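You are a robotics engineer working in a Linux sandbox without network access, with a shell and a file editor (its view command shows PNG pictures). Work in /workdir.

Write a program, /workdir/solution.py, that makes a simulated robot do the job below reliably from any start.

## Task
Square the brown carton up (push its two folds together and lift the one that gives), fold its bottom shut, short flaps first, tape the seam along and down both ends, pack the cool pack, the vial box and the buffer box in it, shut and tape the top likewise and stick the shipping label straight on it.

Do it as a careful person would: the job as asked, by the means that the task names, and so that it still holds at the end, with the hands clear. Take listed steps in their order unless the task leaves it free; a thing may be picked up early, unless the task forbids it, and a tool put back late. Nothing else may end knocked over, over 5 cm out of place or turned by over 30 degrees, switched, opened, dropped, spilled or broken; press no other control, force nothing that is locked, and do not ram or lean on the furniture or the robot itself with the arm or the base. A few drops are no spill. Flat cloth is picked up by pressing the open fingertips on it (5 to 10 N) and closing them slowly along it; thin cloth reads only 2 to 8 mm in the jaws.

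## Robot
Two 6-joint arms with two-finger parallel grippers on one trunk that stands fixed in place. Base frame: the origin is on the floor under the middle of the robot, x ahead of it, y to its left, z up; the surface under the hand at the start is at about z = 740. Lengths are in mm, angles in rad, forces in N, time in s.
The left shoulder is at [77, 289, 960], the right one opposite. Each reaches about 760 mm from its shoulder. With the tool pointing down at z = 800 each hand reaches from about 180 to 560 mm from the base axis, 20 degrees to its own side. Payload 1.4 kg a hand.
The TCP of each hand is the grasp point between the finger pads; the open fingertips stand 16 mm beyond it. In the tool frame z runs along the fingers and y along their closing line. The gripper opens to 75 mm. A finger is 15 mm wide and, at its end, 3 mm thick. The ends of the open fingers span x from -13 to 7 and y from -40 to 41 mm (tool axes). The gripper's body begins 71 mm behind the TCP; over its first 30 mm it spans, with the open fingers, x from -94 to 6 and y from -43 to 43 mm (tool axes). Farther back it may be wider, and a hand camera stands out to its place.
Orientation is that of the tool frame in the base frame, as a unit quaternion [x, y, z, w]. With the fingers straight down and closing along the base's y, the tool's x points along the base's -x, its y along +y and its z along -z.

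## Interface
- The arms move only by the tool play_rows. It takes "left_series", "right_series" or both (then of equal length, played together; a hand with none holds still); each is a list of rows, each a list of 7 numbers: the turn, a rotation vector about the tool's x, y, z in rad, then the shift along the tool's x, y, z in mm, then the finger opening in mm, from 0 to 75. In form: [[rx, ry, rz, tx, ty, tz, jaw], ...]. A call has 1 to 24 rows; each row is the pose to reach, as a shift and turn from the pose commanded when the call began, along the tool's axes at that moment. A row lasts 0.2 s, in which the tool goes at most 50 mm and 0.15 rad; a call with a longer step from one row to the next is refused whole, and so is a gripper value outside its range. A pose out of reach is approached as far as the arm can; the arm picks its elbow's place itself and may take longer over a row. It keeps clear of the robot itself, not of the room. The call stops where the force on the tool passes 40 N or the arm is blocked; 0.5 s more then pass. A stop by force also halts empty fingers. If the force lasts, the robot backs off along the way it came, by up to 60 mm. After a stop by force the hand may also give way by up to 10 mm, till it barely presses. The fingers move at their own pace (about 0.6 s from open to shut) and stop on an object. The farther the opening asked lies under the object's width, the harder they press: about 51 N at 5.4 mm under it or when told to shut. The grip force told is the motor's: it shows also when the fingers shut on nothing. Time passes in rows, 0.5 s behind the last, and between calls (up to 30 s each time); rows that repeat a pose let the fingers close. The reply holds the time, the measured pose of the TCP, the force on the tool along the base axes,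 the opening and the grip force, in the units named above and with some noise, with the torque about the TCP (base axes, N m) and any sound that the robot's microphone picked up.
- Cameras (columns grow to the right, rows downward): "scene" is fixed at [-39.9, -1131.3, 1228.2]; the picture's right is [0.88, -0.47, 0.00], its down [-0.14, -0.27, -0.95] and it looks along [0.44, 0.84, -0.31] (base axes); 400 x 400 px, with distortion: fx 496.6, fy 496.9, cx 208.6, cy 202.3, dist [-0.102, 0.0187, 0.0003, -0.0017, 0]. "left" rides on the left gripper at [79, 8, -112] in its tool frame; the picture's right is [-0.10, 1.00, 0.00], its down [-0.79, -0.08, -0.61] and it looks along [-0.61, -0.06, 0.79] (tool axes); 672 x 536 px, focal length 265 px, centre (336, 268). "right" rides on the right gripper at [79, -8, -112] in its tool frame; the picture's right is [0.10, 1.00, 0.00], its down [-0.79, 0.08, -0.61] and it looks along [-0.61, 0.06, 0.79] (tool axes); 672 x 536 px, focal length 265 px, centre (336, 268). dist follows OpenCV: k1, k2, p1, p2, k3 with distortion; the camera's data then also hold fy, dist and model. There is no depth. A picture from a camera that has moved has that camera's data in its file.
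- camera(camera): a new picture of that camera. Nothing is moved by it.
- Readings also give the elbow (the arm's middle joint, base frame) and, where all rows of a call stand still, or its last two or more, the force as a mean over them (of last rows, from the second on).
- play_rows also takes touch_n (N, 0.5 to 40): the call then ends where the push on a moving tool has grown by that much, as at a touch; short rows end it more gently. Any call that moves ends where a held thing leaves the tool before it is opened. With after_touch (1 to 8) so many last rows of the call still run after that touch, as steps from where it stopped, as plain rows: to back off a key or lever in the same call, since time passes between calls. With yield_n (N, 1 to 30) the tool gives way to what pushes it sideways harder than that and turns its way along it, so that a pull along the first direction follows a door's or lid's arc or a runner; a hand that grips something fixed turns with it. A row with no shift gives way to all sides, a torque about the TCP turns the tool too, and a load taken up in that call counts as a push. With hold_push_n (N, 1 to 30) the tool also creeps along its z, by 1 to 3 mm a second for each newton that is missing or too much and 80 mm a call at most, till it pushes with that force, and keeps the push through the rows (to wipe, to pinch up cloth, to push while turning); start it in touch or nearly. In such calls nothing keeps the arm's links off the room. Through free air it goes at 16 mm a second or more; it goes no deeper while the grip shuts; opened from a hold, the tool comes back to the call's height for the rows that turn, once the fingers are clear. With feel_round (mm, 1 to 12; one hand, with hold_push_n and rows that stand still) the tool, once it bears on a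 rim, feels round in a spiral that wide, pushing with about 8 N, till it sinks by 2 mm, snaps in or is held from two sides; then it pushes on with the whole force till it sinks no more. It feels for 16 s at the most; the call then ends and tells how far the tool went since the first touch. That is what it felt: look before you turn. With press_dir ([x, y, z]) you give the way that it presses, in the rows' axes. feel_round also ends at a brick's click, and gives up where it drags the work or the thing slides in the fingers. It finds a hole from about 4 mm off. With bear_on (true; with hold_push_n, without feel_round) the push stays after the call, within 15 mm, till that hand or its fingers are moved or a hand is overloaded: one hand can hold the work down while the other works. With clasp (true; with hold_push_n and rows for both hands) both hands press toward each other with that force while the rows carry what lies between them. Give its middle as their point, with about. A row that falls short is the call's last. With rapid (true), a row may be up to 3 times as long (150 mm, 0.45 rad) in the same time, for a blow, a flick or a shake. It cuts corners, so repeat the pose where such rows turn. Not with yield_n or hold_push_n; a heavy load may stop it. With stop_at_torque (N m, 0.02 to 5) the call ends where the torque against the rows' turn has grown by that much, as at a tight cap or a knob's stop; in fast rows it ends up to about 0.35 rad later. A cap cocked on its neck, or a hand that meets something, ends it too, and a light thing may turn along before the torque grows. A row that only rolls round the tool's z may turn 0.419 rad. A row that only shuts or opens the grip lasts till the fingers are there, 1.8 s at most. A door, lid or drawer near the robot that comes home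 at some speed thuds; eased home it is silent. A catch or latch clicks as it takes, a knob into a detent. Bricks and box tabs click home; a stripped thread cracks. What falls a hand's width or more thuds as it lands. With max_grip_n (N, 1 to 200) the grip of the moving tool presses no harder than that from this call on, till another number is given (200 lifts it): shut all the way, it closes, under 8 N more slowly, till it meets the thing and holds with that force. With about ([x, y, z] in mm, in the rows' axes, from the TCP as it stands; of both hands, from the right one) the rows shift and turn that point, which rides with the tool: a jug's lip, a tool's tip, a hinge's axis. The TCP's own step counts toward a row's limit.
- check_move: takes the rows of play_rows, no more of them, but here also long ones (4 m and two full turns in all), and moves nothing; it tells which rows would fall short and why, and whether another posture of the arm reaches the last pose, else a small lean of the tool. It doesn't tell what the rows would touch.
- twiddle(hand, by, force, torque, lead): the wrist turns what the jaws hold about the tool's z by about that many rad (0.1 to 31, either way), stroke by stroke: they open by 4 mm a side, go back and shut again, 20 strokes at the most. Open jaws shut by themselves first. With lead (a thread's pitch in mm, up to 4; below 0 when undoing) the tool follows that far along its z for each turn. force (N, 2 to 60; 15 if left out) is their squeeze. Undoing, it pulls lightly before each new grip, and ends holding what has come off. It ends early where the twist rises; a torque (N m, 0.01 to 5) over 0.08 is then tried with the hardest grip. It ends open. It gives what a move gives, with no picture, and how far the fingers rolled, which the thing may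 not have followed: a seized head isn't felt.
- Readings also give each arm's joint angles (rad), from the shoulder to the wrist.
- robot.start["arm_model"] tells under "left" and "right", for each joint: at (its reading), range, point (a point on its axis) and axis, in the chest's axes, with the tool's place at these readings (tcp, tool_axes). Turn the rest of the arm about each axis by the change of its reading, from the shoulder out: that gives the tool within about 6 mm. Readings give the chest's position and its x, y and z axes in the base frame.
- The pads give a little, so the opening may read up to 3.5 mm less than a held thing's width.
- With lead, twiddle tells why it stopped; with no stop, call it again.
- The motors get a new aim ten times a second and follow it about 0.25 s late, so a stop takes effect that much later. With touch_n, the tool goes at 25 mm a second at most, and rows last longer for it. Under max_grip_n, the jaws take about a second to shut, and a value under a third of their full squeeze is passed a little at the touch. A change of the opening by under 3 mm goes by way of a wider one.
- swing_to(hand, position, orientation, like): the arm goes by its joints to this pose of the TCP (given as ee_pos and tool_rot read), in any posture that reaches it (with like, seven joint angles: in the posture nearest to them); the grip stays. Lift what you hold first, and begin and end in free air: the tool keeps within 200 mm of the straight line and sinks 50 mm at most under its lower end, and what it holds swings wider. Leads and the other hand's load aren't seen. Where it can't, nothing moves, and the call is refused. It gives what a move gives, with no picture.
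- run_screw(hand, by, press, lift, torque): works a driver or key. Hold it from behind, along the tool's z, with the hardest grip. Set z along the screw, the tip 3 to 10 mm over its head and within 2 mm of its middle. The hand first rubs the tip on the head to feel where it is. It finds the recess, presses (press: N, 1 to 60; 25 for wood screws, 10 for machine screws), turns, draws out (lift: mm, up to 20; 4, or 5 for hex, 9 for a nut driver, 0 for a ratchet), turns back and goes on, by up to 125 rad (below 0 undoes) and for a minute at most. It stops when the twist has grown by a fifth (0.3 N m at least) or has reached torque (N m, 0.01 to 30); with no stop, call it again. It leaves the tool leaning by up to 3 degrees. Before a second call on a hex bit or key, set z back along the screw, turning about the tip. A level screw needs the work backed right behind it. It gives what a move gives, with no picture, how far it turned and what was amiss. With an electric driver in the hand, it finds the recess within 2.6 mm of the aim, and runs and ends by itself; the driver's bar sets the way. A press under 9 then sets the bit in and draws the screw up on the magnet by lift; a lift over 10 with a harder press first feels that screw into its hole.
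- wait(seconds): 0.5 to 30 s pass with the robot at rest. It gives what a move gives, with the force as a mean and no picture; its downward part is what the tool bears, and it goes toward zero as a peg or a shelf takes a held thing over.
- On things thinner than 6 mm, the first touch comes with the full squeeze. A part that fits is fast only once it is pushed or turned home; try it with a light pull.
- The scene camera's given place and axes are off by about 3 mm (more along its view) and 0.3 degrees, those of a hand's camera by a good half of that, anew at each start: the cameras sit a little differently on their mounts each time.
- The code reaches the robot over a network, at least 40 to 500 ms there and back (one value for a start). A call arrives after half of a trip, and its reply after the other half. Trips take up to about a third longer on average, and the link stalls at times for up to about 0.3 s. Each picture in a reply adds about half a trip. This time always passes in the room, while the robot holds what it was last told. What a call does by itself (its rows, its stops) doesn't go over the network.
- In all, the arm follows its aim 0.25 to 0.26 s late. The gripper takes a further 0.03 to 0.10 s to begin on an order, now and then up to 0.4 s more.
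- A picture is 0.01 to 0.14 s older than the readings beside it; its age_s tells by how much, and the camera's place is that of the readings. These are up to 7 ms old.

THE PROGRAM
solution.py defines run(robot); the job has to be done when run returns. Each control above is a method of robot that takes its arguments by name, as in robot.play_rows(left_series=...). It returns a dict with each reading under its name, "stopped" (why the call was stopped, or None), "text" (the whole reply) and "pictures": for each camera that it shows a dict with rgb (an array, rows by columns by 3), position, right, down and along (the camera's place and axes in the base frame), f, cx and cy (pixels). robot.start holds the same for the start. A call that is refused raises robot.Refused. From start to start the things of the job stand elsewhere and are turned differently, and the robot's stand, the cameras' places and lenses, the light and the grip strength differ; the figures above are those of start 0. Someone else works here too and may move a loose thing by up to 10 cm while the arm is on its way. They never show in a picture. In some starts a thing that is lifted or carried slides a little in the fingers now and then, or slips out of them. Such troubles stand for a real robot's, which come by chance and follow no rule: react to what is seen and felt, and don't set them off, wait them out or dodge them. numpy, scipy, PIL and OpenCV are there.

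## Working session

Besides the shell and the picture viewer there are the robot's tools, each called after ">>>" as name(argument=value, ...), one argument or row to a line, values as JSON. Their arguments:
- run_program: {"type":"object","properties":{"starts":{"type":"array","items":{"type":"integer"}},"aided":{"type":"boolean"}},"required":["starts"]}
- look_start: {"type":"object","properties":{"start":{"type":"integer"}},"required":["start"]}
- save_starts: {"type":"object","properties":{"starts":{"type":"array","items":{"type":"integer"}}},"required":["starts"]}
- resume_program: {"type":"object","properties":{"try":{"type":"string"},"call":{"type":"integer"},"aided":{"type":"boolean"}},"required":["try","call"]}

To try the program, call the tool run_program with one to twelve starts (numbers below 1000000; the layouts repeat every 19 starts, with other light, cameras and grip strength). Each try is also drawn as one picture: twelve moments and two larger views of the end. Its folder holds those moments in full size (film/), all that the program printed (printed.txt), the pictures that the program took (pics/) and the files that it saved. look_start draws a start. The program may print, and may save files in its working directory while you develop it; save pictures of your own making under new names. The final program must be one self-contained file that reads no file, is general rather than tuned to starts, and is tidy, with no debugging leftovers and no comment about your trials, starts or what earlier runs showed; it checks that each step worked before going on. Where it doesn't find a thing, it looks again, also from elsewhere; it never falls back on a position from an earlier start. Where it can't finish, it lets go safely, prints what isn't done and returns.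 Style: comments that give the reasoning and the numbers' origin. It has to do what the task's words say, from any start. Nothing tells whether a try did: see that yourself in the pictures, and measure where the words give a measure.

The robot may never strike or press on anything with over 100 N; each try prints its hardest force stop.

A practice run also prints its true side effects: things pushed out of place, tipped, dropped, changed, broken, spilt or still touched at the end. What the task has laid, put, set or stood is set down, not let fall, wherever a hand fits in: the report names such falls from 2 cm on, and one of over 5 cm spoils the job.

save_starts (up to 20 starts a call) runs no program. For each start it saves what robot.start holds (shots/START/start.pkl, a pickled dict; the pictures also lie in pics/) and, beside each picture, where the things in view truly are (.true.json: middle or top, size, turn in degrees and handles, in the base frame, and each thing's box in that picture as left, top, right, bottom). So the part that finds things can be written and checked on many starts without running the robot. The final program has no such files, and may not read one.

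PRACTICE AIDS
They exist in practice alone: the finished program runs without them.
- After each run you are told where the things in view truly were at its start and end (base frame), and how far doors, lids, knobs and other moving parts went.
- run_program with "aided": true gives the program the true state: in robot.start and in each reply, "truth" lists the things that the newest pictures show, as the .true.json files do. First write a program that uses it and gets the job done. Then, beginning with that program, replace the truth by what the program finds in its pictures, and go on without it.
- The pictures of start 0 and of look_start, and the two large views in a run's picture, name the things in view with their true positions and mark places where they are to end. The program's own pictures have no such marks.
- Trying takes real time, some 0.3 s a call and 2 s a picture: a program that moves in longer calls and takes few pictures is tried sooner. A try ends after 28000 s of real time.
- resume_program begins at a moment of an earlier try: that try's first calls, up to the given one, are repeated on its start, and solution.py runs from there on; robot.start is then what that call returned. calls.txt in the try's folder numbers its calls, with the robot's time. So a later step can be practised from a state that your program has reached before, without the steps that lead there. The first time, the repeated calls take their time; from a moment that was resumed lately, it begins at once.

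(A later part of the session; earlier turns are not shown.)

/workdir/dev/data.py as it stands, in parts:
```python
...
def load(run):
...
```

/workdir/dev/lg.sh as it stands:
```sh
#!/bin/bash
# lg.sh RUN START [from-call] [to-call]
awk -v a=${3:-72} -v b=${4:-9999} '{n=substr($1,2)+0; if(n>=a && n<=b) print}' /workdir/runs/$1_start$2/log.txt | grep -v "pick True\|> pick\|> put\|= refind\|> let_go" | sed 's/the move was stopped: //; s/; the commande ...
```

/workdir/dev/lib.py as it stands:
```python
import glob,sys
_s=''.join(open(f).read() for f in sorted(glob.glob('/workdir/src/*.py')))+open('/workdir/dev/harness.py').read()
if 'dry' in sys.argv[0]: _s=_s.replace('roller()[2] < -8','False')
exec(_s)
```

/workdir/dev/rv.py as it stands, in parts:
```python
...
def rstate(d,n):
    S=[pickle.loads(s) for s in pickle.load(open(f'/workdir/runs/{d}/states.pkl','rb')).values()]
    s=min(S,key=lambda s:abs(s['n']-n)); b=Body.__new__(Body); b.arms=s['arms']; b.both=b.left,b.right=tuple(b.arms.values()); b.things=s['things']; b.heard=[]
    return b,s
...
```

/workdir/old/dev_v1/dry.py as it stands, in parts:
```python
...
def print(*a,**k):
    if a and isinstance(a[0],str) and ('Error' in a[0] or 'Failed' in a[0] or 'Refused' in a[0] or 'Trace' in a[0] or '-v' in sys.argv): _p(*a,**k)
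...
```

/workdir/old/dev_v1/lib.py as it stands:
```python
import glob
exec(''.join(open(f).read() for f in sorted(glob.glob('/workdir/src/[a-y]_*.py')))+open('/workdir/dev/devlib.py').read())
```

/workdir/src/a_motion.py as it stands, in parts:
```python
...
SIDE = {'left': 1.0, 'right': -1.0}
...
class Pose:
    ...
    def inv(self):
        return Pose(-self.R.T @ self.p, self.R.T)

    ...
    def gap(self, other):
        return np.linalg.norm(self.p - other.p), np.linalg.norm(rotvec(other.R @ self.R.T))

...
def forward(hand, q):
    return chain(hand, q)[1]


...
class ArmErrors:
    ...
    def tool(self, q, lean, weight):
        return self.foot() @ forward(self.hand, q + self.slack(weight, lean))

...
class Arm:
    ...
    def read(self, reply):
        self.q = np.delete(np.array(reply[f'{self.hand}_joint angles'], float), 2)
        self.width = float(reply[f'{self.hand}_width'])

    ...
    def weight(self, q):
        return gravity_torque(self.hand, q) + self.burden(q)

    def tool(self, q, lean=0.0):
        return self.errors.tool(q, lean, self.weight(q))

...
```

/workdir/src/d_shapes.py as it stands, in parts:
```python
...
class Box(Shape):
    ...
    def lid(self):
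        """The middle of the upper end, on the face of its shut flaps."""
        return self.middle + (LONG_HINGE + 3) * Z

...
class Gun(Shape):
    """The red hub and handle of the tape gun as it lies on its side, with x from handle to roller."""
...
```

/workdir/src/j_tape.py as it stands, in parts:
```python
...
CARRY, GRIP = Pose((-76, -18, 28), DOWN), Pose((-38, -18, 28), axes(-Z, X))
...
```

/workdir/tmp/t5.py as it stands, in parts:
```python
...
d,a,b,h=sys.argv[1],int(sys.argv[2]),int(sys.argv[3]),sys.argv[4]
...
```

```bash
cd /workdir; cat tmp/t5.py; cat > tmp/t24.py <<'E'
exec(open('/workdir/dev/rv.py').read())
import re
for d in sys.argv[1:]:
    log=open(f'/workdir/runs/{d}/log.txt').read().split('\n')
    C={c[0]:c for c in pickle.load(open(f'/workdir/runs/{d}/calls.pkl','rb'))}
    for i,l in enumerate(log):
        if ' gauge ' in l:
            n=int(l.split()[0][1:]); b,s=rstate(d,n-8)
            r=[x for x in log[i:i+3] if 'roller' in x]
            if not r: continue
            m=int(r[0].split()[0][1:])
            a=b.right; lid=b.things['carton'].lid
            grasp=GRIP.inv()
            def P(q): return lid.inv()@a.errors.tool(q,0,a.weight(q))@grasp@Gun.ROLLER
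            q0=np.delete(C[m][1]['right_joint angles'],2); c=C[m+1]; q=np.delete(c[1]['right_joint angles'],2)
            g,p=C[m+2][2]['right'] if not c[1]['stopped'] else (q,q*0)
            print(d,m+1,P(q0),'>',P(q),'lag',(1000*(g-q)).round(),'push',(1000*p).round(),'F',c[1]['right_ft_force'],c[1].get('heard'),(c[1]['stopped'] or '')[:50])
E
python3 tmp/t24.py 078_start13 078_start3 078_start11 078_start14 078_start6 078_start15 078_start17 078_start5 078_start7; grep -n "blocked" runs/07[5-8]*/log.txt | grep STOPPED | cut -c1-150; sed -n 471p runs/078_start13/calls.txt | cut -c1-600
```

```text
import sys; sys.path.insert(0,'/workdir/dev')
from lib import *
np.set_printoptions(precision=0,suppress=True,linewidth=220)
d,a,b,h=sys.argv[1],int(sys.argv[2]),int(sys.argv[3]),sys.argv[4]
for n,r,g in pickle.load(open(f'/workdir/runs/{d}/calls.pkl','rb')):
    if a<=n<=b and 'left_width' in r:
        q=np.delete(np.array(r[h+'_joint angles']),2); p=forward(h,q); G=forward(h,g[h][0])
        print(n,'t%.1f'%r['t'],p.p,'goal',G.p,'dq',1000*(q-g[h][0]),'push',1000*g[h][1],'F',np.array(r[h+'_ft_force']),r.get('heard') or '',[(k[:30],v) for k,v in r.items() if k not in ('t','stopped','heard','call') and not k.startswith(('left_','right_','chest'))])
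078_start13 236 [   0.3 -139.   -51.8] > [ -14.4 -142.4  -32.6] lag [0. 0. 0. 0. 0. 0.] push [ 0. -0.  0. -0.  0.  0.] F [0.1, -0.2, -0.9] rip, rip, snap stopped in row 12 (right hand): the arm was blocke
078_start13 309 [  -0.4 -137.9  -50.7] > [ -15.9 -143.4  -30.8] lag [0. 0. 0. 0. 0. 0.] push [ 0. -0.  0. -0.  0.  0.] F [0.7, -0.8, -1.6] rip, rip, snap stopped in row 12 (right hand): the arm was blocke
078_start13 395 [  -1.  -140.3  -52.5] > [  -2.1 -122.7  -11.2] lag [ -8.  16. -22.  21.  -1.  -4.] push [ 28.  -9. -25. -88. -97. 145.] F [2.0, -5.3, -8.7] rip 
078_start13 471 [  -2.4 -139.3  -51.2] > [ -21.  -140.3  -37.2] lag [0. 0. 0. 0. 0. 0.] push [ 0. -0.  0. -0.  0.  0.] F [0.6, -1.5, -2.2] rip, snap stopped in row 12 (right hand): the arm was blocke
078_start3 235 [   0.2 -139.2  -51.4] > [   0.2 -117.4   -4.1] lag [ -3.  19.  -0.   3.   9. -20.] push [ 31. -11. -26. -83. -95. 145.] F [0.3, -5.8, -7.9] rip, rip 
078_start3 306 [   9.  -134.   -51.4] > [  5.7 -73.3  20.3] lag [-25.  15.   7.  59.  62. -94.] push [ 33. -10. -23. -70. -95. 145.] F [-1.8, 0.0, -7.3] rip, rip 
078_start3 533 [  -3.1 -139.6  -52.9] > [  -4.3 -120.4   -9.2] lag [ -2.   7.  -2.  -2.   2. -16.] push [ 28. -17. -35. -96. -97. 146.] F [-0.1, -5.0, -9.1] rip, rip 
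078_start3 608 [  -2.6 -137.   -49.3] > [ -3.7 -61.1  32.8] lag [ -30.   28.   23.   52.   76. -116.] push [ 30. -16. -32. -86. -96. 145.] F [-0.3, -0.6, -6.5] rip, rip 
078_start11 300 [   1.9 -138.6  -52.5] > [  3.  -68.5  28.6] lag [ -35.   19.   17.   68.   63. -111.] push [ 31. -10. -25. -80. -95. 145.] F [0.2, -1.4, -7.1] rip, rip 
078_start11 373 [   8.1 -135.5  -51. ] > [  5.  -66.6  26.1] lag [ -29.   18.   12.   61.   68. -114.] push [ 33. -10. -21. -66. -95. 144.] F [3.1, 0.5, -4.1] rip, rip 
078_start11 598 [  -7.5 -141.   -54.6] > [  -6.6 -121.2  -11.5] lag [ -2.   1.   5. -18.   2. -16.] push [ 29. -16. -33. -91. -98. 146.] F [0.2, -6.2, -8.8] rip, rip 
078_start11 674 [  -1.6 -137.   -49.7] > [  0.5 -67.9  28.8] lag [ -31.   21.   20.   60.   60. -100.] push [ 29. -15. -31. -86. -94. 145.] F [-1.5, -2.0, -5.8] rip, rip 
078_start14 310 [   2.3 -137.9  -52.4] > [   2.8 -119.1   -7. ] lag [ -7.   5.  -5.  18. -15. -18.] push [ 30. -10. -25. -79. -94. 145.] F [2.1, -6.8, -8.3] rip, rip 
078_start14 384 [   5.1 -135.9  -48.6] > [   5.  -111.4    5. ] lag [-16.  17.   4.  19. -21. -28.] push [ 31. -10. -24. -77. -95. 145.] F [0.7, -4.8, -6.7] rip, rip 
078_start14 607 [   2.  -136.   -47.3] > [   1.2 -119.5   -6.9] lag [-4.  8.  6. -3.  4. -6.] push [  25.  -18.  -38. -103.  -93.  145.] F [0.8, -7.3, -9.2] rip, rip 
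078_start14 682 [   0.4 -135.9  -47.7] > [  -1.6 -116.3   -4.7] lag [ -6.  11.  -1.  -0.   2. -17.] push [ 29. -16. -33. -89. -94. 146.] F [0.1, -5.3, -8.3] rip, rip 
078_start6 276 [   3.3 -139.5  -54.3] > [   4.1 -117.    -8.1] lag [ -4.   2.   4.   2.   1. -27.] push [ 32. -10. -23. -71. -93. 144.] F [-0.2, -6.5, -8.2] rip 
078_start6 353 [   8.3 -135.2  -50.3] > [  5.6 -72.7  22.4] lag [-30.  14.  11.  61.  53. -98.] push [ 32. -10. -22. -69. -94. 144.] F [1.3, 0.1, -7.3] rip, rip 
078_start6 583 [   0.6 -138.7  -53.8] > [   2.1 -119.1   -7.8] lag [-4.  7. -1. 10.  5. -6.] push [ 28. -17. -35. -94. -94. 144.] F [-1.2, -6.0, -8.8] rip, rip 
078_start6 647 [   4.3 -138.2  -52.5] > [   4.5 -119.3   -6.6] lag [-8.  7.  1. 12. -3. -4.] push [ 28. -17. -35. -95. -93. 145.] F [-0.4, -5.7, -8.5] rip, rip 
078_start6 712 [   4.2 -139.7  -53.3] > [   3.1 -120.1  -10.2] lag [-8.  4. -8. 19.  2. -5.] push [ 28. -17. -35. -96. -93. 145.] F [0.1, -6.6, -7.4] rip, rip 
078_start6 776 [   6.6 -139.3  -53.6] > [   6.6 -119.7   -8.8] lag [-5.  8.  3.  0.  3. -6.] push [ 27. -17. -35. -96. -91. 144.] F [-0.6, -7.1, -8.2] rip, rip 
078_start6 840 [   4.2 -138.6  -49.2] > [   0.2 -119.5   -9.9] lag [-10.   6.   5. -13.  -4. -16.] push [ 27. -17. -36. -98. -93. 145.] F [-0.1, -6.5, -8.6] rip, rip 
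078_start6 905 [   1.  -140.8  -54.6] > [  4.2 -64.4  30.7] lag [ -27.   34.   32.   39.   55. -124.] push [ 27. -17. -36. -98. -94. 144.] F [-2.0, -3.3, -6.6] rip, rip 
078_start6 970 [   2.2 -138.8  -52.9] > [   4.3 -120.4   -6.8] lag [ 1. -1.  6.  8.  4. -7.] push [ 27. -17. -36. -99. -94. 145.] F [0.1, -6.0, -9.0] rip, rip 
078_start15 262 [   2.5 -137.7  -49.7] > [   4.7 -118.5   -4.1] lag [-9.  5. -1. 18. -1. -3.] push [ 31. -10. -24. -78. -94. 146.] F [1.7, -7.2, -8.5] rip, rip 
078_start15 340 [   5.3 -137.7  -51.5] > [   5.4 -115.8   -3.5] lag [-7. 14. -8. 21.  6. -9.] push [ 32.  -9. -22. -71. -95. 145.] F [1.2, -6.1, -7.6] rip, rip 
078_start15 586 [   0.2 -141.7  -54.1] > [   1.4 -121.1  -10.3] lag [ -1.   2.   4.  -5.   9. -11.] push [ 28. -16. -35. -95. -95. 145.] F [1.5, -6.1, -11.0] rip, rip 
078_start15 650 [   3.3 -138.2  -51.3] > [   3.1 -121.3   -6.3] lag [-9.  9.  9. -8. -4. -0.] push [ 28. -16. -35. -95. -94. 145.] F [0.5, -6.9, -9.4] rip, rip 
078_start15 714 [   2.6 -137.   -51.7] > [   2.1 -121.8   -9.1] lag [ -3.   9.  -2.  -1.   1. -10.] push [ 27. -16. -36. -96. -94. 145.] F [0.6, -6.2, -8.7] rip, rip 
078_start15 774 [   4.2 -139.   -52. ] > [   3.3 -121.5   -8.7] lag [  1.  10.   3.  -6.   7. -12.] push [ 27. -16. -36. -96. -94. 145.] F [0.9, -7.5, -9.2] rip, rip 
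078_start15 837 [   4.6 -138.2  -51.4] > [   3.3 -121.3   -9.9] lag [ -1.   4.  -1.  -3.   5. -13.] push [ 27. -16. -36. -97. -93. 146.] F [-0.4, -5.9, -8.5] rip, rip 
078_start15 901 [   5.  -139.8  -52.9] > [   5.  -121.3  -10. ] lag [-12. -14.   9.  18. -11.   8.] push [ 27. -16. -36. -97. -94. 145.] F [0.2, -6.1, -8.8] rip, rip 
078_start15 965 [   3.  -140.3  -53. ] > [   4.  -121.8   -8.1] lag [-4.  6.  1.  7.  4.  2.] push [ 26. -17. -37. -99. -94. 145.] F [0.8, -6.7, -8.4] rip, rip 
078_start17 335 [  -1.1 -137.7  -49.2] > [   0.3 -117.9   -2.5] lag [-6.  6. -6. 33. -1. -8.] push [ 31. -10. -25. -82. -97. 146.] F [0.5, -5.4, -8.7] rip, rip 
078_start17 409 [   7.5 -136.4  -50.1] > [   4.4 -115.7   -3.3] lag [-14.  24.  -9.  14.  -8. -13.] push [ 32.  -9. -22. -70. -95. 144.] F [1.4, -4.6, -7.7] rip 
078_start17 633 [   1.6 -140.9  -56. ] > [   0.3 -122.   -17.3] lag [ -9. -19. -11.  30.   3.  -2.] push [ 28. -16. -35. -94. -94. 144.] F [-1.3, -4.7, -9.0] rip, snap, rip, rip 
078_start17 702 [   0.7 -141.8  -57.1] > [   0.7 -122.6  -11.5] lag [  5.  10.   1. -14.  13. -17.] push [ 27. -16. -35. -94. -95. 144.] F [-1.6, -5.1, -8.7] rip, snap, rip 
078_start17 767 [  -1.7 -139.1  -49.3] > [  -1.1 -121.5   -6.6] lag [-0.  6. -1.  4. 14. -3.] push [ 27. -16. -35. -97. -96. 146.] F [-0.2, -6.8, -8.5] rip, snap, rip, snap, rip 
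078_start17 831 [   4.1 -138.9  -55. ] > [   5.  -121.7   -7.1] lag [-13.  14.   4.   2. -12.   2.] push [ 27. -16. -35. -95. -93. 144.] F [0.3, -5.6, -9.4] rip, rip 
078_start17 895 [   3.4 -140.8  -51.5] > [   4.  -121.5   -8.4] lag [-8. -3.  1. 15. -7. -2.] push [ 27. -16. -36. -97. -94. 145.] F [-0.3, -6.0, -9.0] rip, snap, rip 
078_start17 961 [   2.5 -140.2  -53.5] > [   2.4 -121.3   -5.8] lag [ -9.  17.  10. -12.  -2.  -0.] push [ 26. -16. -36. -98. -94. 144.] F [0.8, -6.2, -8.4] rip, rip 
078_start5 238 [   1.8 -140.3  -53.8] > [   1.9 -115.2   -5.5] lag [-10.  13.   0.   7.   3. -23.] push [ 31. -10. -24. -76. -93. 144.] F [0.6, -5.6, -7.9] rip, rip 
078_start5 308 [  12.1 -136.9  -49.3] > [  4.4 -70.1  25.7] lag [ -26.   22.    9.   55.   79. -114.] push [ 33.  -9. -21. -64. -93. 145.] F [-0.9, -0.9, -5.2] rip, rip 
078_start7 350 [   0.9 -138.3  -52. ] > [  1.8 -65.3  31.6] lag [ -30.   24.   14.   71.   75. -129.] push [ 29.  -8. -23. -80. -94. 145.] F [0.2, 1.2, -8.0] rip, rip 
078_start7 422 [  11.3 -133.9  -44.2] > [  5.1 -72.4  19.4] lag [ -32.   12.   -4.   59.   57. -105.] push [ 33.  -8. -20. -65. -93. 145.] F [-0.6, -0.6, -6.4] rip, rip 
runs/078_start13/log.txt:56:#236 t486    STOPPED stopped in row 12 (right hand): the arm was blocked; the commanded pose is now the measured one
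runs/078_start13/log.txt:79:#309 t617    STOPPED stopped in row 12 (right hand): the arm was blocked; the commanded pose is now the measured one
runs/078_start13/log.txt:133:#471 t928    STOPPED stopped in row 12 (right hand): the arm was blocked; the commanded pose is now the measured one
471 928.2 s play_rows
```

```bash
cd /workdir; for s in 6 15 17; do echo == $s; W=170 dev/lg.sh 078 $s 560 1000 | grep "taped_halves\|FAILED\|> steer\|> fold\|> tape_half\|STEP" | cut -c1-120; done; cat tmp/t9.py
```

```text
== 6
#564 t1076 > tape_half 
#607 t1154 = taped_halves False False
#607 t1154 > fold_long_flaps False
#629 t1189 > tape_half 
#672 t1268 = taped_halves False False
#672 t1268 > fold_long_flaps False
#694 t1302 > tape_half 
#737 t1382 = taped_halves False False
#737 t1382 > fold_long_flaps False
#758 t1416 > tape_half 
#800 t1494 = taped_halves False False
#800 t1494 > fold_long_flaps False
#822 t1529 > tape_half 
#865 t1608 = taped_halves False False
#865 t1608 > fold_long_flaps False
#887 t1642 > tape_half 
#929 t1721 = taped_halves False False
#929 t1721 > fold_long_flaps False
#951 t1755 > tape_half 
#995 t1835 = taped_halves False False
#995 t1835 > fold_long_flaps False
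== 15
#567 t1320 > tape_half 
#609 t1413 = taped_halves False False
#609 t1413 > fold_long_flaps False
#631 t1455 > tape_half 
#674 t1549 = taped_halves False False
#674 t1549 > fold_long_flaps False
#696 t1591 > tape_half 
#739 t1684 = taped_halves False False
#739 t1684 > fold_long_flaps False
#760 t1726 > tape_half 
#797 t1811 = taped_halves False False
#797 t1811 > fold_long_flaps False
#819 t1852 > tape_half 
#861 t1944 = taped_halves False False
#861 t1944 > fold_long_flaps False
#883 t1986 > tape_half 
#925 t2077 = taped_halves False False
#925 t2077 > fold_long_flaps False
#947 t2119 > tape_half 
#990 t2212 = taped_halves False False
#990 t2212 > fold_long_flaps False
== 17
#562 t1169 = taped_halves False False
#562 t1169 > fold_short_flaps 103
#577 t1212 = taped_halves False False
#577 t1212 > fold_long_flaps True
#614 t1286 > tape_half 
#659 t1375 = taped_halves False False
#659 t1375 > fold_long_flaps False
#681 t1414 > tape_half 
#726 t1501 = taped_halves False False
#726 t1501 > fold_long_flaps False
#748 t1540 > tape_half 
#790 t1625 = taped_halves False False
#790 t1625 > fold_long_flaps False
#812 t1663 > tape_half 
#856 t1750 = taped_halves False False
#856 t1750 > fold_long_flaps False
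#878 t1788 > tape_half 
#921 t1874 = taped_halves False False
#921 t1874 > fold_long_flaps False
#943 t1912 > tape_half 
#986 t1998 = taped_halves False False
#986 t1998 > fold_long_flaps False
exec(open('/workdir/dev/rv.py').read())
ims=[]
for spec in sys.argv[1:]:
    d,n=spec.split(':'); n=int(n)
    V=list(rviews(d,n-4,n).values())
    g=V[-1].things['carton']; b=fit_box(g.with_flaps(SHUT),V); row=[]
    for turn in (np.pi,0):
        lid=b.lid@Pose(R=rz(turn)); wall=lid@Pose((0,LONG+BOARD,0),rx(-np.pi/2))
        v=max(V,key=lambda v:(lid.inv()@v.pose.p)[1])
        im=np.hstack([v.sample(v.rgb,plane(lid,(-45,0),(45,113.5),0.6))[0],v.sample(v.rgb,plane(wall,(-45,0),(45,80),0.6))[0]])
        row.append(im[::-1,::-1] if turn else im)
    im=np.clip(np.hstack(row)*1.6,0,255).astype(np.uint8).copy(); cv2.putText(im,f'{d} {n}',(3,14),0,.5,(255,255,0),1); ims.append(im)
save(ims,2)
```

```bash
cd /workdir; python3 tmp/t9.py 078_start6:607 078_start6:672 078_start6:737 078_start6:995 078_start15:609 078_start15:674 078_start15:990 078_start17:659 078_start17:726 078_start17:986 078_start13:256 078_start13:420 078_start3:632 078_start11:698; W=200 dev/lg.sh 078 6 560 612
```

```text
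#564 t1076 = measure (from 560) upright [371.8 19.5] -2.9° s0.98 sk 1.2 fl [90. 90. 90. 88.] | err [ 1.3 -1. -1.3] -0.1° walls 89.0 b 89,89,90,90 t 90,90,88,90
#564 t1076 > tape_half 
#572 t1088 confirm tape gun s0.92 [-0.4 -1.2] s0.93 [-0.3 -1.2] || err [-0.5 -1.2] -0.1°
#580 t1101 gauge [-2.1 0. 3. ] (array([-1.5, -3.5, -1.8]), 92) 21.5
#582 t1105 roller [ 2.1 -135.4 -47.4] > [ -0.3 -140. -53.4]
#583 t1108 heard rip, rip
#585 t1111 roller [ 7.2 -117.7 30.2] > [ 1.2 -121. 22.5]
#587 t1113 roller [ -4.6 -89.7 11.3] > [ 2. -92.3 23. ]
#588 t1115 heard rip
#589 t1117 heard rip, rip
#592 t1123 heard rip, rip
#594 t1129 heard snap
#607 t1154 = measure (from 602) upright [370.4 18.6] -2.9° s0.96 sk 0.5 fl [90. 90. 91. 91.] | err [-0.1 -1.9 -1.2] -0.1° walls 89.0 b 89,89,90,90 t 90,90,90,90
#607 t1154 = taped_halves False False
#607 t1154 > fold_long_flaps False
#610 t1160 confirm carton s0.93 [1.5 0.5] s0.93 [1.5 0.5] || err [-0.1 -1.9 -1.2] -0.1
```

View /workdir/tmp/m.png

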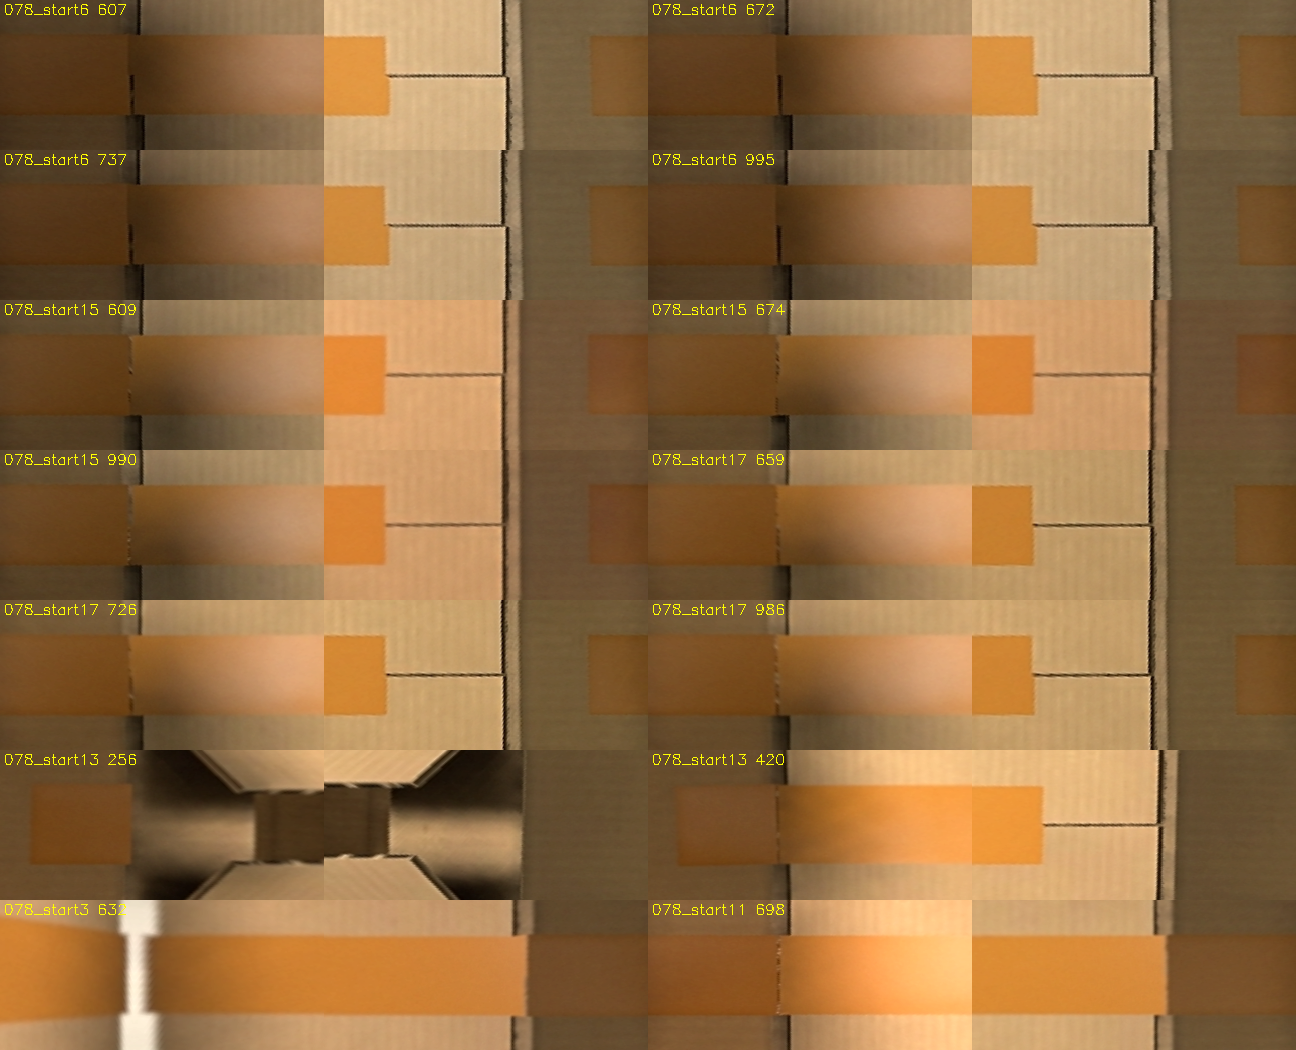

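```bash
cd /workdir; cat src/c_sight.py | sed -n 1,167p | awk '/^def outline/{exit} {print}'; grep -n "^def vote" -A14 src/*.py; grep -l "blocked" runs/*/*.txt | head -20
```

```text
# ------------------------------------------------------------------ pictures

WIDE, HIGH = 672, 536
CENTRE = vec(WIDE - 1, HIGH - 1) / 2


def least(*images):
    return functools.reduce(np.minimum, images)


# Colours as r = log(red / green), b = log(blue / green) and v = log(green), less those of the
# bare table in the same camera, which takes out the light's cast. Cardboard is at r, b =
# (0.18, -0.22), tape (0.38, -0.65), the gun's red (1.0, 0), the cool pack (-0.55, 0.52), the
# buffer box (0.08, -0.6), the vial box's stripe (0.3, 0.65), white and grey (-0.03, 0.08).
COLOURS = {
    'card': (lambda r, b, v: least((r - b - 0.1) / 0.2, (b + 4 * r + 0.05) / 0.3, (0.1 - b) / 0.2), (1, 0, -1)),
    'tape': (lambda r, b, v: least((r - b - 0.42) / 0.2, (-b - 0.2) / 0.15, (r - 0.15) / 0.1), (1, 0, -1.5)),
    'red': (lambda r, b, v: least((r + 0.7 * b - 0.15) / 0.3, (r - b - 0.1) / 0.3), (0.5, -1, 0.5)),
    'red or tape': (lambda r, b, v: np.maximum(COLOURS['red'][0](r, b, v), COLOURS['tape'][0](r, b, v)), (1, -0.6, -0.4)),
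    'blue': (lambda r, b, v: least((b - r - 0.3) / 0.4, (-r - 0.05) / 0.2), (-1, 0, 1)),
    'yellow': (lambda r, b, v: least((-b - 0.2) / 0.2, (-b - 3 * r - 0.02) / 0.15), (-1, 2, -1)),
    'yellow or dark': (lambda r, b, v: np.maximum(least((-b - 0.2) / 0.2, (-b - 3 * r - 0.02) / 0.15),
                                                  least((-v - 0.9) / 0.3, (0.15 - r) / 0.1, (r + 0.25) / 0.1)), (0, 0, -1)),
    'purple': (lambda r, b, v: least((b - 0.22) / 0.2, (r - 0.02) / 0.1), (0.5, -1, 0.5)),
    'white': (lambda r, b, v: least((b - r - 0.02) / 0.07, (r + 0.25) / 0.1), (-1, 0, 1)),
    'paper': (lambda r, b, v: least((b - r - 0.02) / 0.07, (v + 0.8) / 0.4), (-0.6, 0, 1)),
    'table': (lambda r, b, v: least((0.09 - np.abs(r - b - 0.02)) / 0.04, (v + 1.3) / 0.3), (1, 0, -1)),
    'smooth': (lambda r, b, v: (0.035 - cv2.dilate(np.abs(cv2.GaussianBlur(v, (0, 0), 1) - cv2.GaussianBlur(v, (0, 0), 3)),
                                                   np.ones((9, 9)))) / 0.015, (0, 0, 0)),
}


class View:
    """A hand camera's picture. Its pose is worked out from the arm's readings anew each time,
    so that it gains from a later calibration."""

    def __init__(self, body, arm, picture):
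        self.arm, self.rgb, self.f = arm, np.asarray(picture['rgb']), float(picture['f'])
        u, _, v = np.linalg.svd(np.column_stack([picture['right'], picture['down'], picture['along']]))
        self.q = inverse(arm.hand, Pose(picture['position'], u @ v) @ MOUNT[arm.hand].inv())
        self.lean, self.weight = arm.lean.copy(), arm.weight(self.q)
        self.tones = {}
        self.update()
        self.hidden = self.robot_mask(body)

    def update(self):
        self.tool = self.arm.errors.tool(self.q, self.lean, self.weight)
        self.pose = self.tool @ self.arm.errors.mount()

    def project(self, points, pose=None):
        pose = pose or self.pose
        local = (points - pose.p) @ pose.R
        return local[..., :2] / np.maximum(local[..., 2:], 5) * self.f + CENTRE

    def depth(self, points):
        return (points - self.pose.p) @ self.pose.R[:, 2]

    def rays(self, pixels):
        return unit(np.c_[(pixels - CENTRE) / self.f, np.ones(len(pixels))])

    def robot_mask(self, body):
        mask = np.zeros((HIGH, WIDE), np.uint8)
        jaw = self.arm.width
        parts = [finger_corners(jaw, -1), finger_corners(jaw, 1), corners((-94, -45, -101), (3, 45, -72))]
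        parts += [corners((-92, -jaw / 2 - 26, -78), (0, jaw / 2 + 26, -68)), corners((-80, -34, -160), (-6, 34, -100))]
        if isinstance(self.arm.thing, Item):
            parts += [self.arm.grasp @ part for part in self.arm.thing.parts()]
        for part in parts:
            cv2.fillConvexPoly(mask, cv2.convexHull(self.project(self.tool @ part).astype(np.int32)), 1)
        other = body.arms[OTHER[self.arm.hand]]
        balls = np.vstack([arm_balls(other, other.q), link_balls(self.arm.hand, self.q)[:-5]])
        balls = balls[self.depth(balls[:, :3]) > balls[:, 3] + 20]
        for ball, (u, v) in zip(balls, self.project(balls[:, :3])):
            size = self.f * max(ball[3], 14) * np.linalg.norm(ball[:3] - self.pose.p) / self.depth(ball[:3]) ** 2
            cv2.circle(mask, (int(u), int(v)), int(size), 1, -1)
        return cv2.dilate(mask, np.ones((9, 9))) > 0

    def tone(self, name):
        """Two images of a colour: how sure each pixel is to have it (0 to 255), and a contrast that
        is linear in the light, so that its steepest fall lies truly on the outline."""
        if name not in self.tones:
            if len(self.tones) > 2:
                self.tones.clear()      # to spare memory
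            red, green, blue = (cv2.GaussianBlur(np.float32(plane), (0, 0), 0.7) / float(white) + float(6 / white)
                                for plane, white in zip(cv2.split(self.rgb), self.arm.white))
            sure, mix = COLOURS[name]
            self.tones[name] = (np.uint8(255 * np.clip(sure(np.log(red / green), np.log(blue / green), np.log(green)), 0, 1)),
                                np.int16(2000 * (mix[0] * red + mix[1] * green + mix[2] * blue)))
        return self.tones[name]

    def sample(self, image, grid):
        """The image's values at the points of a plane's grid, and whether each of them is in sight."""
        local = self.pose.R.T @ np.column_stack([grid[0, 1] - grid[0, 0], grid[1, 0] - grid[0, 0], grid[0, 0] - self.pose.p])
        lens, size = np.array([[self.f, 0, CENTRE[0]], [0, self.f, CENTRE[1]], [0, 0, 1]]), grid.shape[1::-1]
        values, free = (cv2.warpPerspective(source, lens @ local, size, flags=cv2.WARP_INVERSE_MAP | cv2.INTER_LINEAR)
                        for source in (image, np.uint8(~self.hidden)))
        return values, (free > 0) & (np.add.outer(np.arange(size[1]) * local[2, 1] + local[2, 2], np.arange(size[0]) * local[2, 0]) > 20)


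def snap_view(body, arm):
    return View(body, arm, body.robot.camera(camera=arm.hand)['pictures'][arm.hand])


def aimed(arm, eye, target, roll=0.0, pixel=(336, 140)):
    """The tool pose with the camera at `eye` and the target at a pixel that the fingers leave free."""
    mount = arm.errors.mount()
    ray = mount.R @ unit((pixel[0] - 336, pixel[1] - 268, 265))
    sight = unit(np.subtract(target, eye))
    R = rot(sight * roll) @ axes(sight, -Z - 0.2 * X) @ axes(ray, X).T
    return Pose(eye - R @ mount.p, R)


def survey_poses(body, arm):
    """Views of the middle and of this arm's side of the table, with the joints spread as far
    as can be, since the calibration learns each joint's error from its changes."""
    chance = np.random.default_rng(0)
    chosen = []
    spots = [(420, -20)] * 6 + [(500, 60)] * 3 + [(440, 220)] * 2 + [(470, 360)] * 3 + [(380, 500)] * 2
    for x, y in spots:
        target, options = vec(x, y * SIDE[arm.hand], TABLE), []
        while len(options) < 14:
            eye = target + chance.uniform((-250, -280, 200), (60, 280, 360))
            pose = aimed(arm, eye, target, chance.uniform(-2, 2), chance.uniform((290, 110), (380, 170)))
            q = arm.joints(pose)
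            # With the upper arm leaning far back, the elbow would meet the robot's own body.
            if joint_room(q) > 0.2 and q[1] > -0.6 and clearance(body, arm, q, OPEN) > 30:
                options.append((min([np.linalg.norm(q - other) for other, _ in chosen], default=0), q, pose))
        chosen.append(max(options, key=lambda option: option[0])[1:])
    tour, here = [], arm.goal
    while chosen:
        here, pose = chosen.pop(int(np.argmin([np.abs(q - here).max() for q, _ in chosen])))
        tour.append(pose)
    return tour


def plane(frame, low, high, step=2.0):
    """A grid of points in a frame's xy plane."""
    x, y = np.meshgrid(np.arange(low[0], high[0], step), np.arange(low[1], high[1], step), indexing='ij')
    return frame @ np.dstack([x, y, np.zeros_like(x)])


def whole_table(height=0.0):
    return plane(Pose((0, 0, TABLE + height)), (130, -760), (800, 720))


def vote(views, colour, grid):
    """At each point of a grid, the share of the views that show the colour there (0 where none
    sees it). Near views count more."""
    total, count = np.zeros((2,) + grid.shape[:2], np.float32)
    for view in views:
        sure, seen = view.sample(view.tone(colour)[0], grid)
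        down, along = (np.float32(((line - view.pose.p) ** 2).sum(axis=1)) for line in (grid[:, 0], grid[0]))
        weight = seen / np.add.outer(down - down[0], along)
        total, count = total + sure * weight, count + weight
    return total / 255 / np.maximum(count, 1e-12)


def balance(arm, views):
    """Takes the table's colour in this camera from the brightest of what lies before the robot."""
    grid = plane(Pose((0, 0, TABLE)), (280, -500), (520, 280), 6)
    samples = [view.sample(view.rgb, grid) for view in views if view.arm is arm]
    light = np.vstack([colours[seen] for colours, seen in samples]) + 6.0
    low, high = np.percentile(light[:, 2], (65, 92))
    light = light[(light[:, 2] >= low) & (light[:, 2] <= high)]
    arm.white = np.median(light / light[:, 1:2], axis=0) * np.median(light[:, 1])
src/c_sight.py:148:def vote(views, colour, grid):
src/c_sight.py-149-    """At each point of a grid, the share of the views that show the colour there (0 where none
src/c_sight.py-150-    sees it). Near views count more."""
src/c_sight.py-151-    total, count = np.zeros((2,) + grid.shape[:2], np.float32)
src/c_sight.py-152-    for view in views:
src/c_sight.py-153-        sure, seen = view.sample(view.tone(colour)[0], grid)
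src/c_sight.py-154-        down, along = (np.float32(((line - view.pose.p) ** 2).sum(axis=1)) for line in (grid[:, 0], grid[0]))
src/c_sight.py-155-        weight = seen / np.add.outer(down - down[0], along)
src/c_sight.py-156-        total, count = total + sure * weight, count + weight
src/c_sight.py-157-    return total / 255 / np.maximum(count, 1e-12)
src/c_sight.py-158-
src/c_sight.py-159-
src/c_sight.py-160-def balance(arm, views):
src/c_sight.py-161-    """Takes the table's colour in this camera from the brightest of what lies before the robot."""
src/c_sight.py-162-    grid = plane(Pose((0, 0, TABLE)), (280, -500), (520, 280), 6)
runs/056_start7/printed.txt
runs/060_start7/printed.txt
runs/074_start11/log.txt
runs/074_start11/printed.txt
runs/074_start6/log.txt
runs/074_start6/printed.txt
runs/074_start7/log.txt
runs/074_start7/printed.txt
runs/078_start13/log.txt
runs/078_start13/printed.txt
```

```bash
cd /workdir; cat > tmp/t25.py <<'E'
exec(open('/workdir/dev/rv.py').read())
import re
for d in sys.argv[1:]:
    C=pickle.load(open(f'/workdir/runs/{d}/calls.pkl','rb')); out=[]
    for (n,r,_),(n2,_,g) in zip(C,C[1:]):
        if 'left_width' not in r: continue
        for h in SIDE:
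            q=np.delete(r[h+'_joint angles'],2); a=g[h][0]+g[h][1]
            if g[h][1].any():
                p,t=forward(h,q).gap(forward(h,a)); out.append((round(p),round(t,2),round(np.abs(q-a).max(),2),n,h[0]))
    print(d,sorted(out)[-4:],sorted(out,key=lambda o:o[1])[-3:])
E
python3 tmp/t25.py 078_start13 078_start3 078_start11 078_start14 078_start6 078_start15 078_start17 | sed 's/np.float64//g'; python3 dev/calls.py 078_start13 234 238 left | cut -c1-150;python3 dev/calls.py 078_start13 234 238 right | cut -c1-150; python3 dev/calls.py 078_start13 394 396 right | cut -c1-150; python3 dev/calls.py 078_start13 394 396 left | cut -c1-150
```

```text
078_start13 [(83, (0.25), (0.2), 397, 'l'), (83, (0.27), (0.21), 471, 'l'), (91, (0.27), (0.24), 236, 'l'), (93, (0.28), (0.26), 309, 'l')] [(64, (0.35), (0.16), 236, 'r'), (63, (0.35), (0.17), 309, 'r'), (63, (0.35), (0.17), 310, 'r')]
078_start3 [(82, (0.24), (0.21), 237, 'l'), (82, (0.24), (0.21), 238, 'l'), (86, (0.27), (0.15), 501, 'r'), (86, (0.27), (0.16), 502, 'r')] [(86, (0.27), (0.15), 501, 'r'), (86, (0.27), (0.16), 502, 'r'), (53, (0.28), (0.13), 533, 'r')]
078_start11 [(86, (0.23), (0.21), 303, 'l'), (86, (0.23), (0.21), 304, 'l'), (87, (0.24), (0.21), 301, 'l'), (87, (0.24), (0.21), 302, 'l')] [(67, (0.28), (0.26), 207, 'r'), (84, (0.28), (0.16), 269, 'r'), (53, (0.29), (0.13), 598, 'r')]
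078_start14 [(85, (0.26), (0.14), 577, 'r'), (85, (0.27), (0.15), 579, 'r'), (85, (0.28), (0.17), 279, 'r'), (89, (0.29), (0.17), 578, 'r')] [(85, (0.28), (0.17), 279, 'r'), (89, (0.29), (0.17), 578, 'r'), (49, (0.29), (0.14), 607, 'r')]
078_start6 [(82, (0.26), (0.15), 553, 'r'), (83, (0.27), (0.16), 245, 'r'), (85, (0.27), (0.15), 551, 'r'), (88, (0.28), (0.17), 552, 'r')] [(50, (0.28), (0.14), 776, 'r'), (51, (0.29), (0.13), 840, 'r'), (51, (0.29), (0.14), 970, 'r')]
078_start15 [(85, (0.25), (0.21), 263, 'l'), (85, (0.25), (0.21), 264, 'l'), (87, (0.27), (0.16), 554, 'r'), (88, (0.28), (0.17), 555, 'r')] [(52, (0.29), (0.13), 837, 'r'), (49, (0.29), (0.15), 965, 'r'), (48, (0.3), (0.15), 901, 'r')]
078_start17 [(84, (0.24), (0.2), 336, 'l'), (84, (0.24), (0.2), 337, 'l'), (85, (0.27), (0.16), 601, 'r'), (86, (0.28), (0.16), 602, 'r')] [(50, (0.29), (0.14), 767, 'r'), (50, (0.29), (0.14), 895, 'r'), (46, (0.29), (0.14), 961, 'r')]
#234 t481.3 | l [349.  45. 930.] w0.0 g38 F[-4. -0. 17.] q[ 337  517 1688  939  757  925]  
#235 t482.4 | l [349.  45. 930.] w0.0 g38 F[-3.  0. 17.] q[ 337  517 1688  939  757  925]  
#236 t486.0 | l [346.  41. 940.] w0.0 g38 F[ 0. -0.  2.] q[ 337  513 1684  953  705  925] rip, rip, snap stopped in row 12 (right hand): the arm was b
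#237 t486.9 | l [346.  40. 945.] w0.0 g38 F[3. 1. 4.] q[ 337  506 1682  953  691  927]  
#238 t487.8 | l [346.  40. 945.] w0.0 g38 F[2. 1. 2.] q[ 337  506 1682  953  691  927]  
#234 t481.3 | r [ 379. -193. 1070.] w21.8 g56 F[-2. -4. -3.] q[ 609 -606 2731 -625 2199   93]  
#235 t482.4 | r [ 380. -189. 1067.] w21.8 g56 F[ 0. -2. -2.] q[ 620 -586 2735 -648 2206   87]  
#236 t486.0 | r [ 377. -180. 1088.] w21.8 g56 F[ 0. -0. -1.] q[ 674 -599 2583 -401 2269   72] rip, rip, snap stopped in row 12 (right hand): the arm w
#237 t486.9 | r [ 377. -178. 1088.] w21.8 g56 F[-1. -2. -1.] q[ 674 -599 2583 -401 2258   84]  
#238 t487.8 | r [ 374. -181. 1066.] w21.8 g56 F[ 0. -0. -1.] q[ 672 -590 2597 -337 2257   89]  
#394 t772.0 | r [ 351. -179. 1065.] w21.9 g56 F[ 0. -2. -2.] q[ 763 -679 2770 -588 2349   91]  
#395 t775.1 | r [ 349. -165. 1105.] w21.9 g56 F[ 2. -5. -9.] q[ 826 -684 2620 -449 2407   98] rip 
#396 t777.2 | r [ 353. -164. 1142.] w21.9 g56 F[-1. -4. -8.] q[ 817 -677 2489 -346 2405   93]  
#394 t772.0 | l [342.  49. 932.] w0.0 g38 F[-5.  1. 18.] q[ 332  469 1751  899  757  951]  
#395 t775.1 | l [340.  48. 930.] w0.0 g38 F[-4.  4. 27.] q[ 337  478 1747  908  761  944] rip 
#396 t777.2 | l [341.  49. 929.] w0.0 g38 F[-3.  1. 28.] q[ 333  478 1749  909  761  944]  
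```

```bash
cd /workdir; grep -n "blocked" runs/074*/log.txt | grep FAILED | cut -c1-220; grep -h -B3 "blocked" runs/056_start7/printed.txt runs/060_start7/printed.txt | cut -c1-200; ls old bak tmp dev | head -150 | tr '\n' ' '; grep -rn -i "tape" --include=*.md --include=*.txt dev old bak 2>/dev/null | head
```

```text
runs/074_start11/log.txt:62:#292 t541  FAILED the move was stopped: stopped in row 3 (right hand): the arm was blocked (hand on something outside); the commanded pose is now the measured one play:429 < press:463 < follow
runs/074_start11/log.txt:69:#322 t586  FAILED the move was stopped: stopped in row 3 (right hand): the arm was blocked (hand on something outside); the commanded pose is now the measured one play:429 < press:463 < follow
runs/074_start11/log.txt:76:#352 t630  FAILED the move was stopped: stopped in row 3 (right hand): the arm was blocked (hand on something outside); the commanded pose is now the measured one play:429 < press:463 < follow
runs/074_start6/log.txt:63:#271 t492  FAILED the move was stopped: stopped in row 3 (right hand): the arm was blocked (hand on something outside); the commanded pose is now the measured one play:429 < press:463 < follow:
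runs/074_start6/log.txt:70:#301 t533  FAILED the move was stopped: stopped in row 3 (right hand): the arm was blocked (hand on something outside); the commanded pose is now the measured one play:429 < press:463 < follow:
runs/074_start6/log.txt:77:#328 t570  FAILED the move was stopped: stopped in row 3 (right hand): the arm was blocked (hand on something outside); the commanded pose is now the measured one play:429 < press:463 < follow:
runs/074_start7/log.txt:58:#243 t492  FAILED the move was stopped: stopped in row 3 (right hand): the arm was blocked (hand on something outside); the commanded pose is now the measured one play:429 < press:463 < follow:
runs/074_start7/log.txt:65:#273 t539  FAILED the move was stopped: stopped in row 3 (right hand): the arm was blocked (hand on something outside); the commanded pose is now the measured one play:429 < press:463 < follow:
#196  l at [384.7  16.7 928.2] off [-4.7  2.2 -6.9] turn [0.3 1.7 0. ] F [-3.1  1.7 24.4] w 0.4 g 44 
al 96 f 3  [  -0.6 -123.3  -52.1] [-1.3 -3.3 -9.6] [388.5  -1.  913. ]
al 96 f 5  [  -1.7 -121.8  -32.4] [ 0.  -3.5 -8.8] [388.5  -1.  913. ]
Failed('stopped in row 7 (right hand): the arm was blocked; the commanded pose is now the measured one')
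--
f 7  [   1.  -119.8  -38.9] [-0.6 -7.2 -5.6] 69 0.326 [388.5  -1.  913. ]
f 7.5  [   0.6 -119.2  -38.9] [-0.8 -8.1 -5.5] 71 0.340 [388.5  -1.  913. ]
f 8  [   1.  -118.6  -38.4] [ 0.1 -7.6 -6.6] 73 0.353 [388.5  -1.  913. ]
9 stopped in row 9 (right hand): the arm was blocked; the commanded pose is now the measured one
f 5 rip [  -0.2 -119.2  -39.3] [ 0.5 -3.  -1. ] 49 0.240 [388.   0. 913.]
f 6  [   0.1 -117.3  -40.3] [-1.2 -7.9 -3.6] 54 0.269 [388.    0.5 913. ]
6.5 stopped in row 9 (right hand): the arm was blocked; the commanded pose is now the measured one
bak: src_078  dev: __pycache__ calls.py crop.py data.py devlib.py dry.py harness.py lg.sh lib.py mk.sh mont.py rv.py sub.py  old: dev_v1 src_v1  tmp: B_005_start3.pkl B_005_start7.pkl C_005_start3.pkl C_005_start7.pkl D_005_start3.pkl D_005_start7.pkl P_0.pkl P_1.pkl P_11.pkl P_14.pkl P_18.pkl P_2.pkl P_3.pkl P_4.pkl P_5.pkl P_6.pkl P_7.pkl P_8.pkl V_005_start3.pkl V_005_start7.pkl W_0.pkl W_1.pkl W_11.pkl W_14.pkl W_18.pkl W_2.pkl W_3.pkl W_4.pkl W_5.pkl W_6.pkl W_7.pkl W_8.pkl __pycache__ a.png all.py all_left.png all_right.png all_scene.png b.png cal_3.pkl cal_7.pkl des.pkl draw.py dry_0.txt dry_1.txt dry_11.txt dry_14.txt dry_18.txt dry_2.txt dry_3.txt dry_4.txt dry_5.txt dry_6.txt dry_7.txt dry_8.txt e1.py e2.py e3.py e4.py e5.py g.png guard.py guard2.py guard3.py guard4.py guard_fit.pkl lay.py lay2.py log.pkl m.png m1.png m2.png max_left.png max_right.png o.png o1.txt o2.txt o_145.png o_611.png ov.py ov2.py p1.py p2.py p3.py probe1.py probe2.py r1.py r2.py r3.py rew.py s0_left.png s0_right.png s0_scene.png s1.py s2.py s3.py s4.py s5.py s6.py s7.py shots.pkl states.pkl sw2.py sw3.py sweep.py t.py t1.py t10.py t11.py t12.py t13.py t14.py t15.py t16.py t17.py t18.py t19.py t2.py t20.py t21.py t22.py t23.py t24.py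 t25.py t26.py t27.py t3.py 
```

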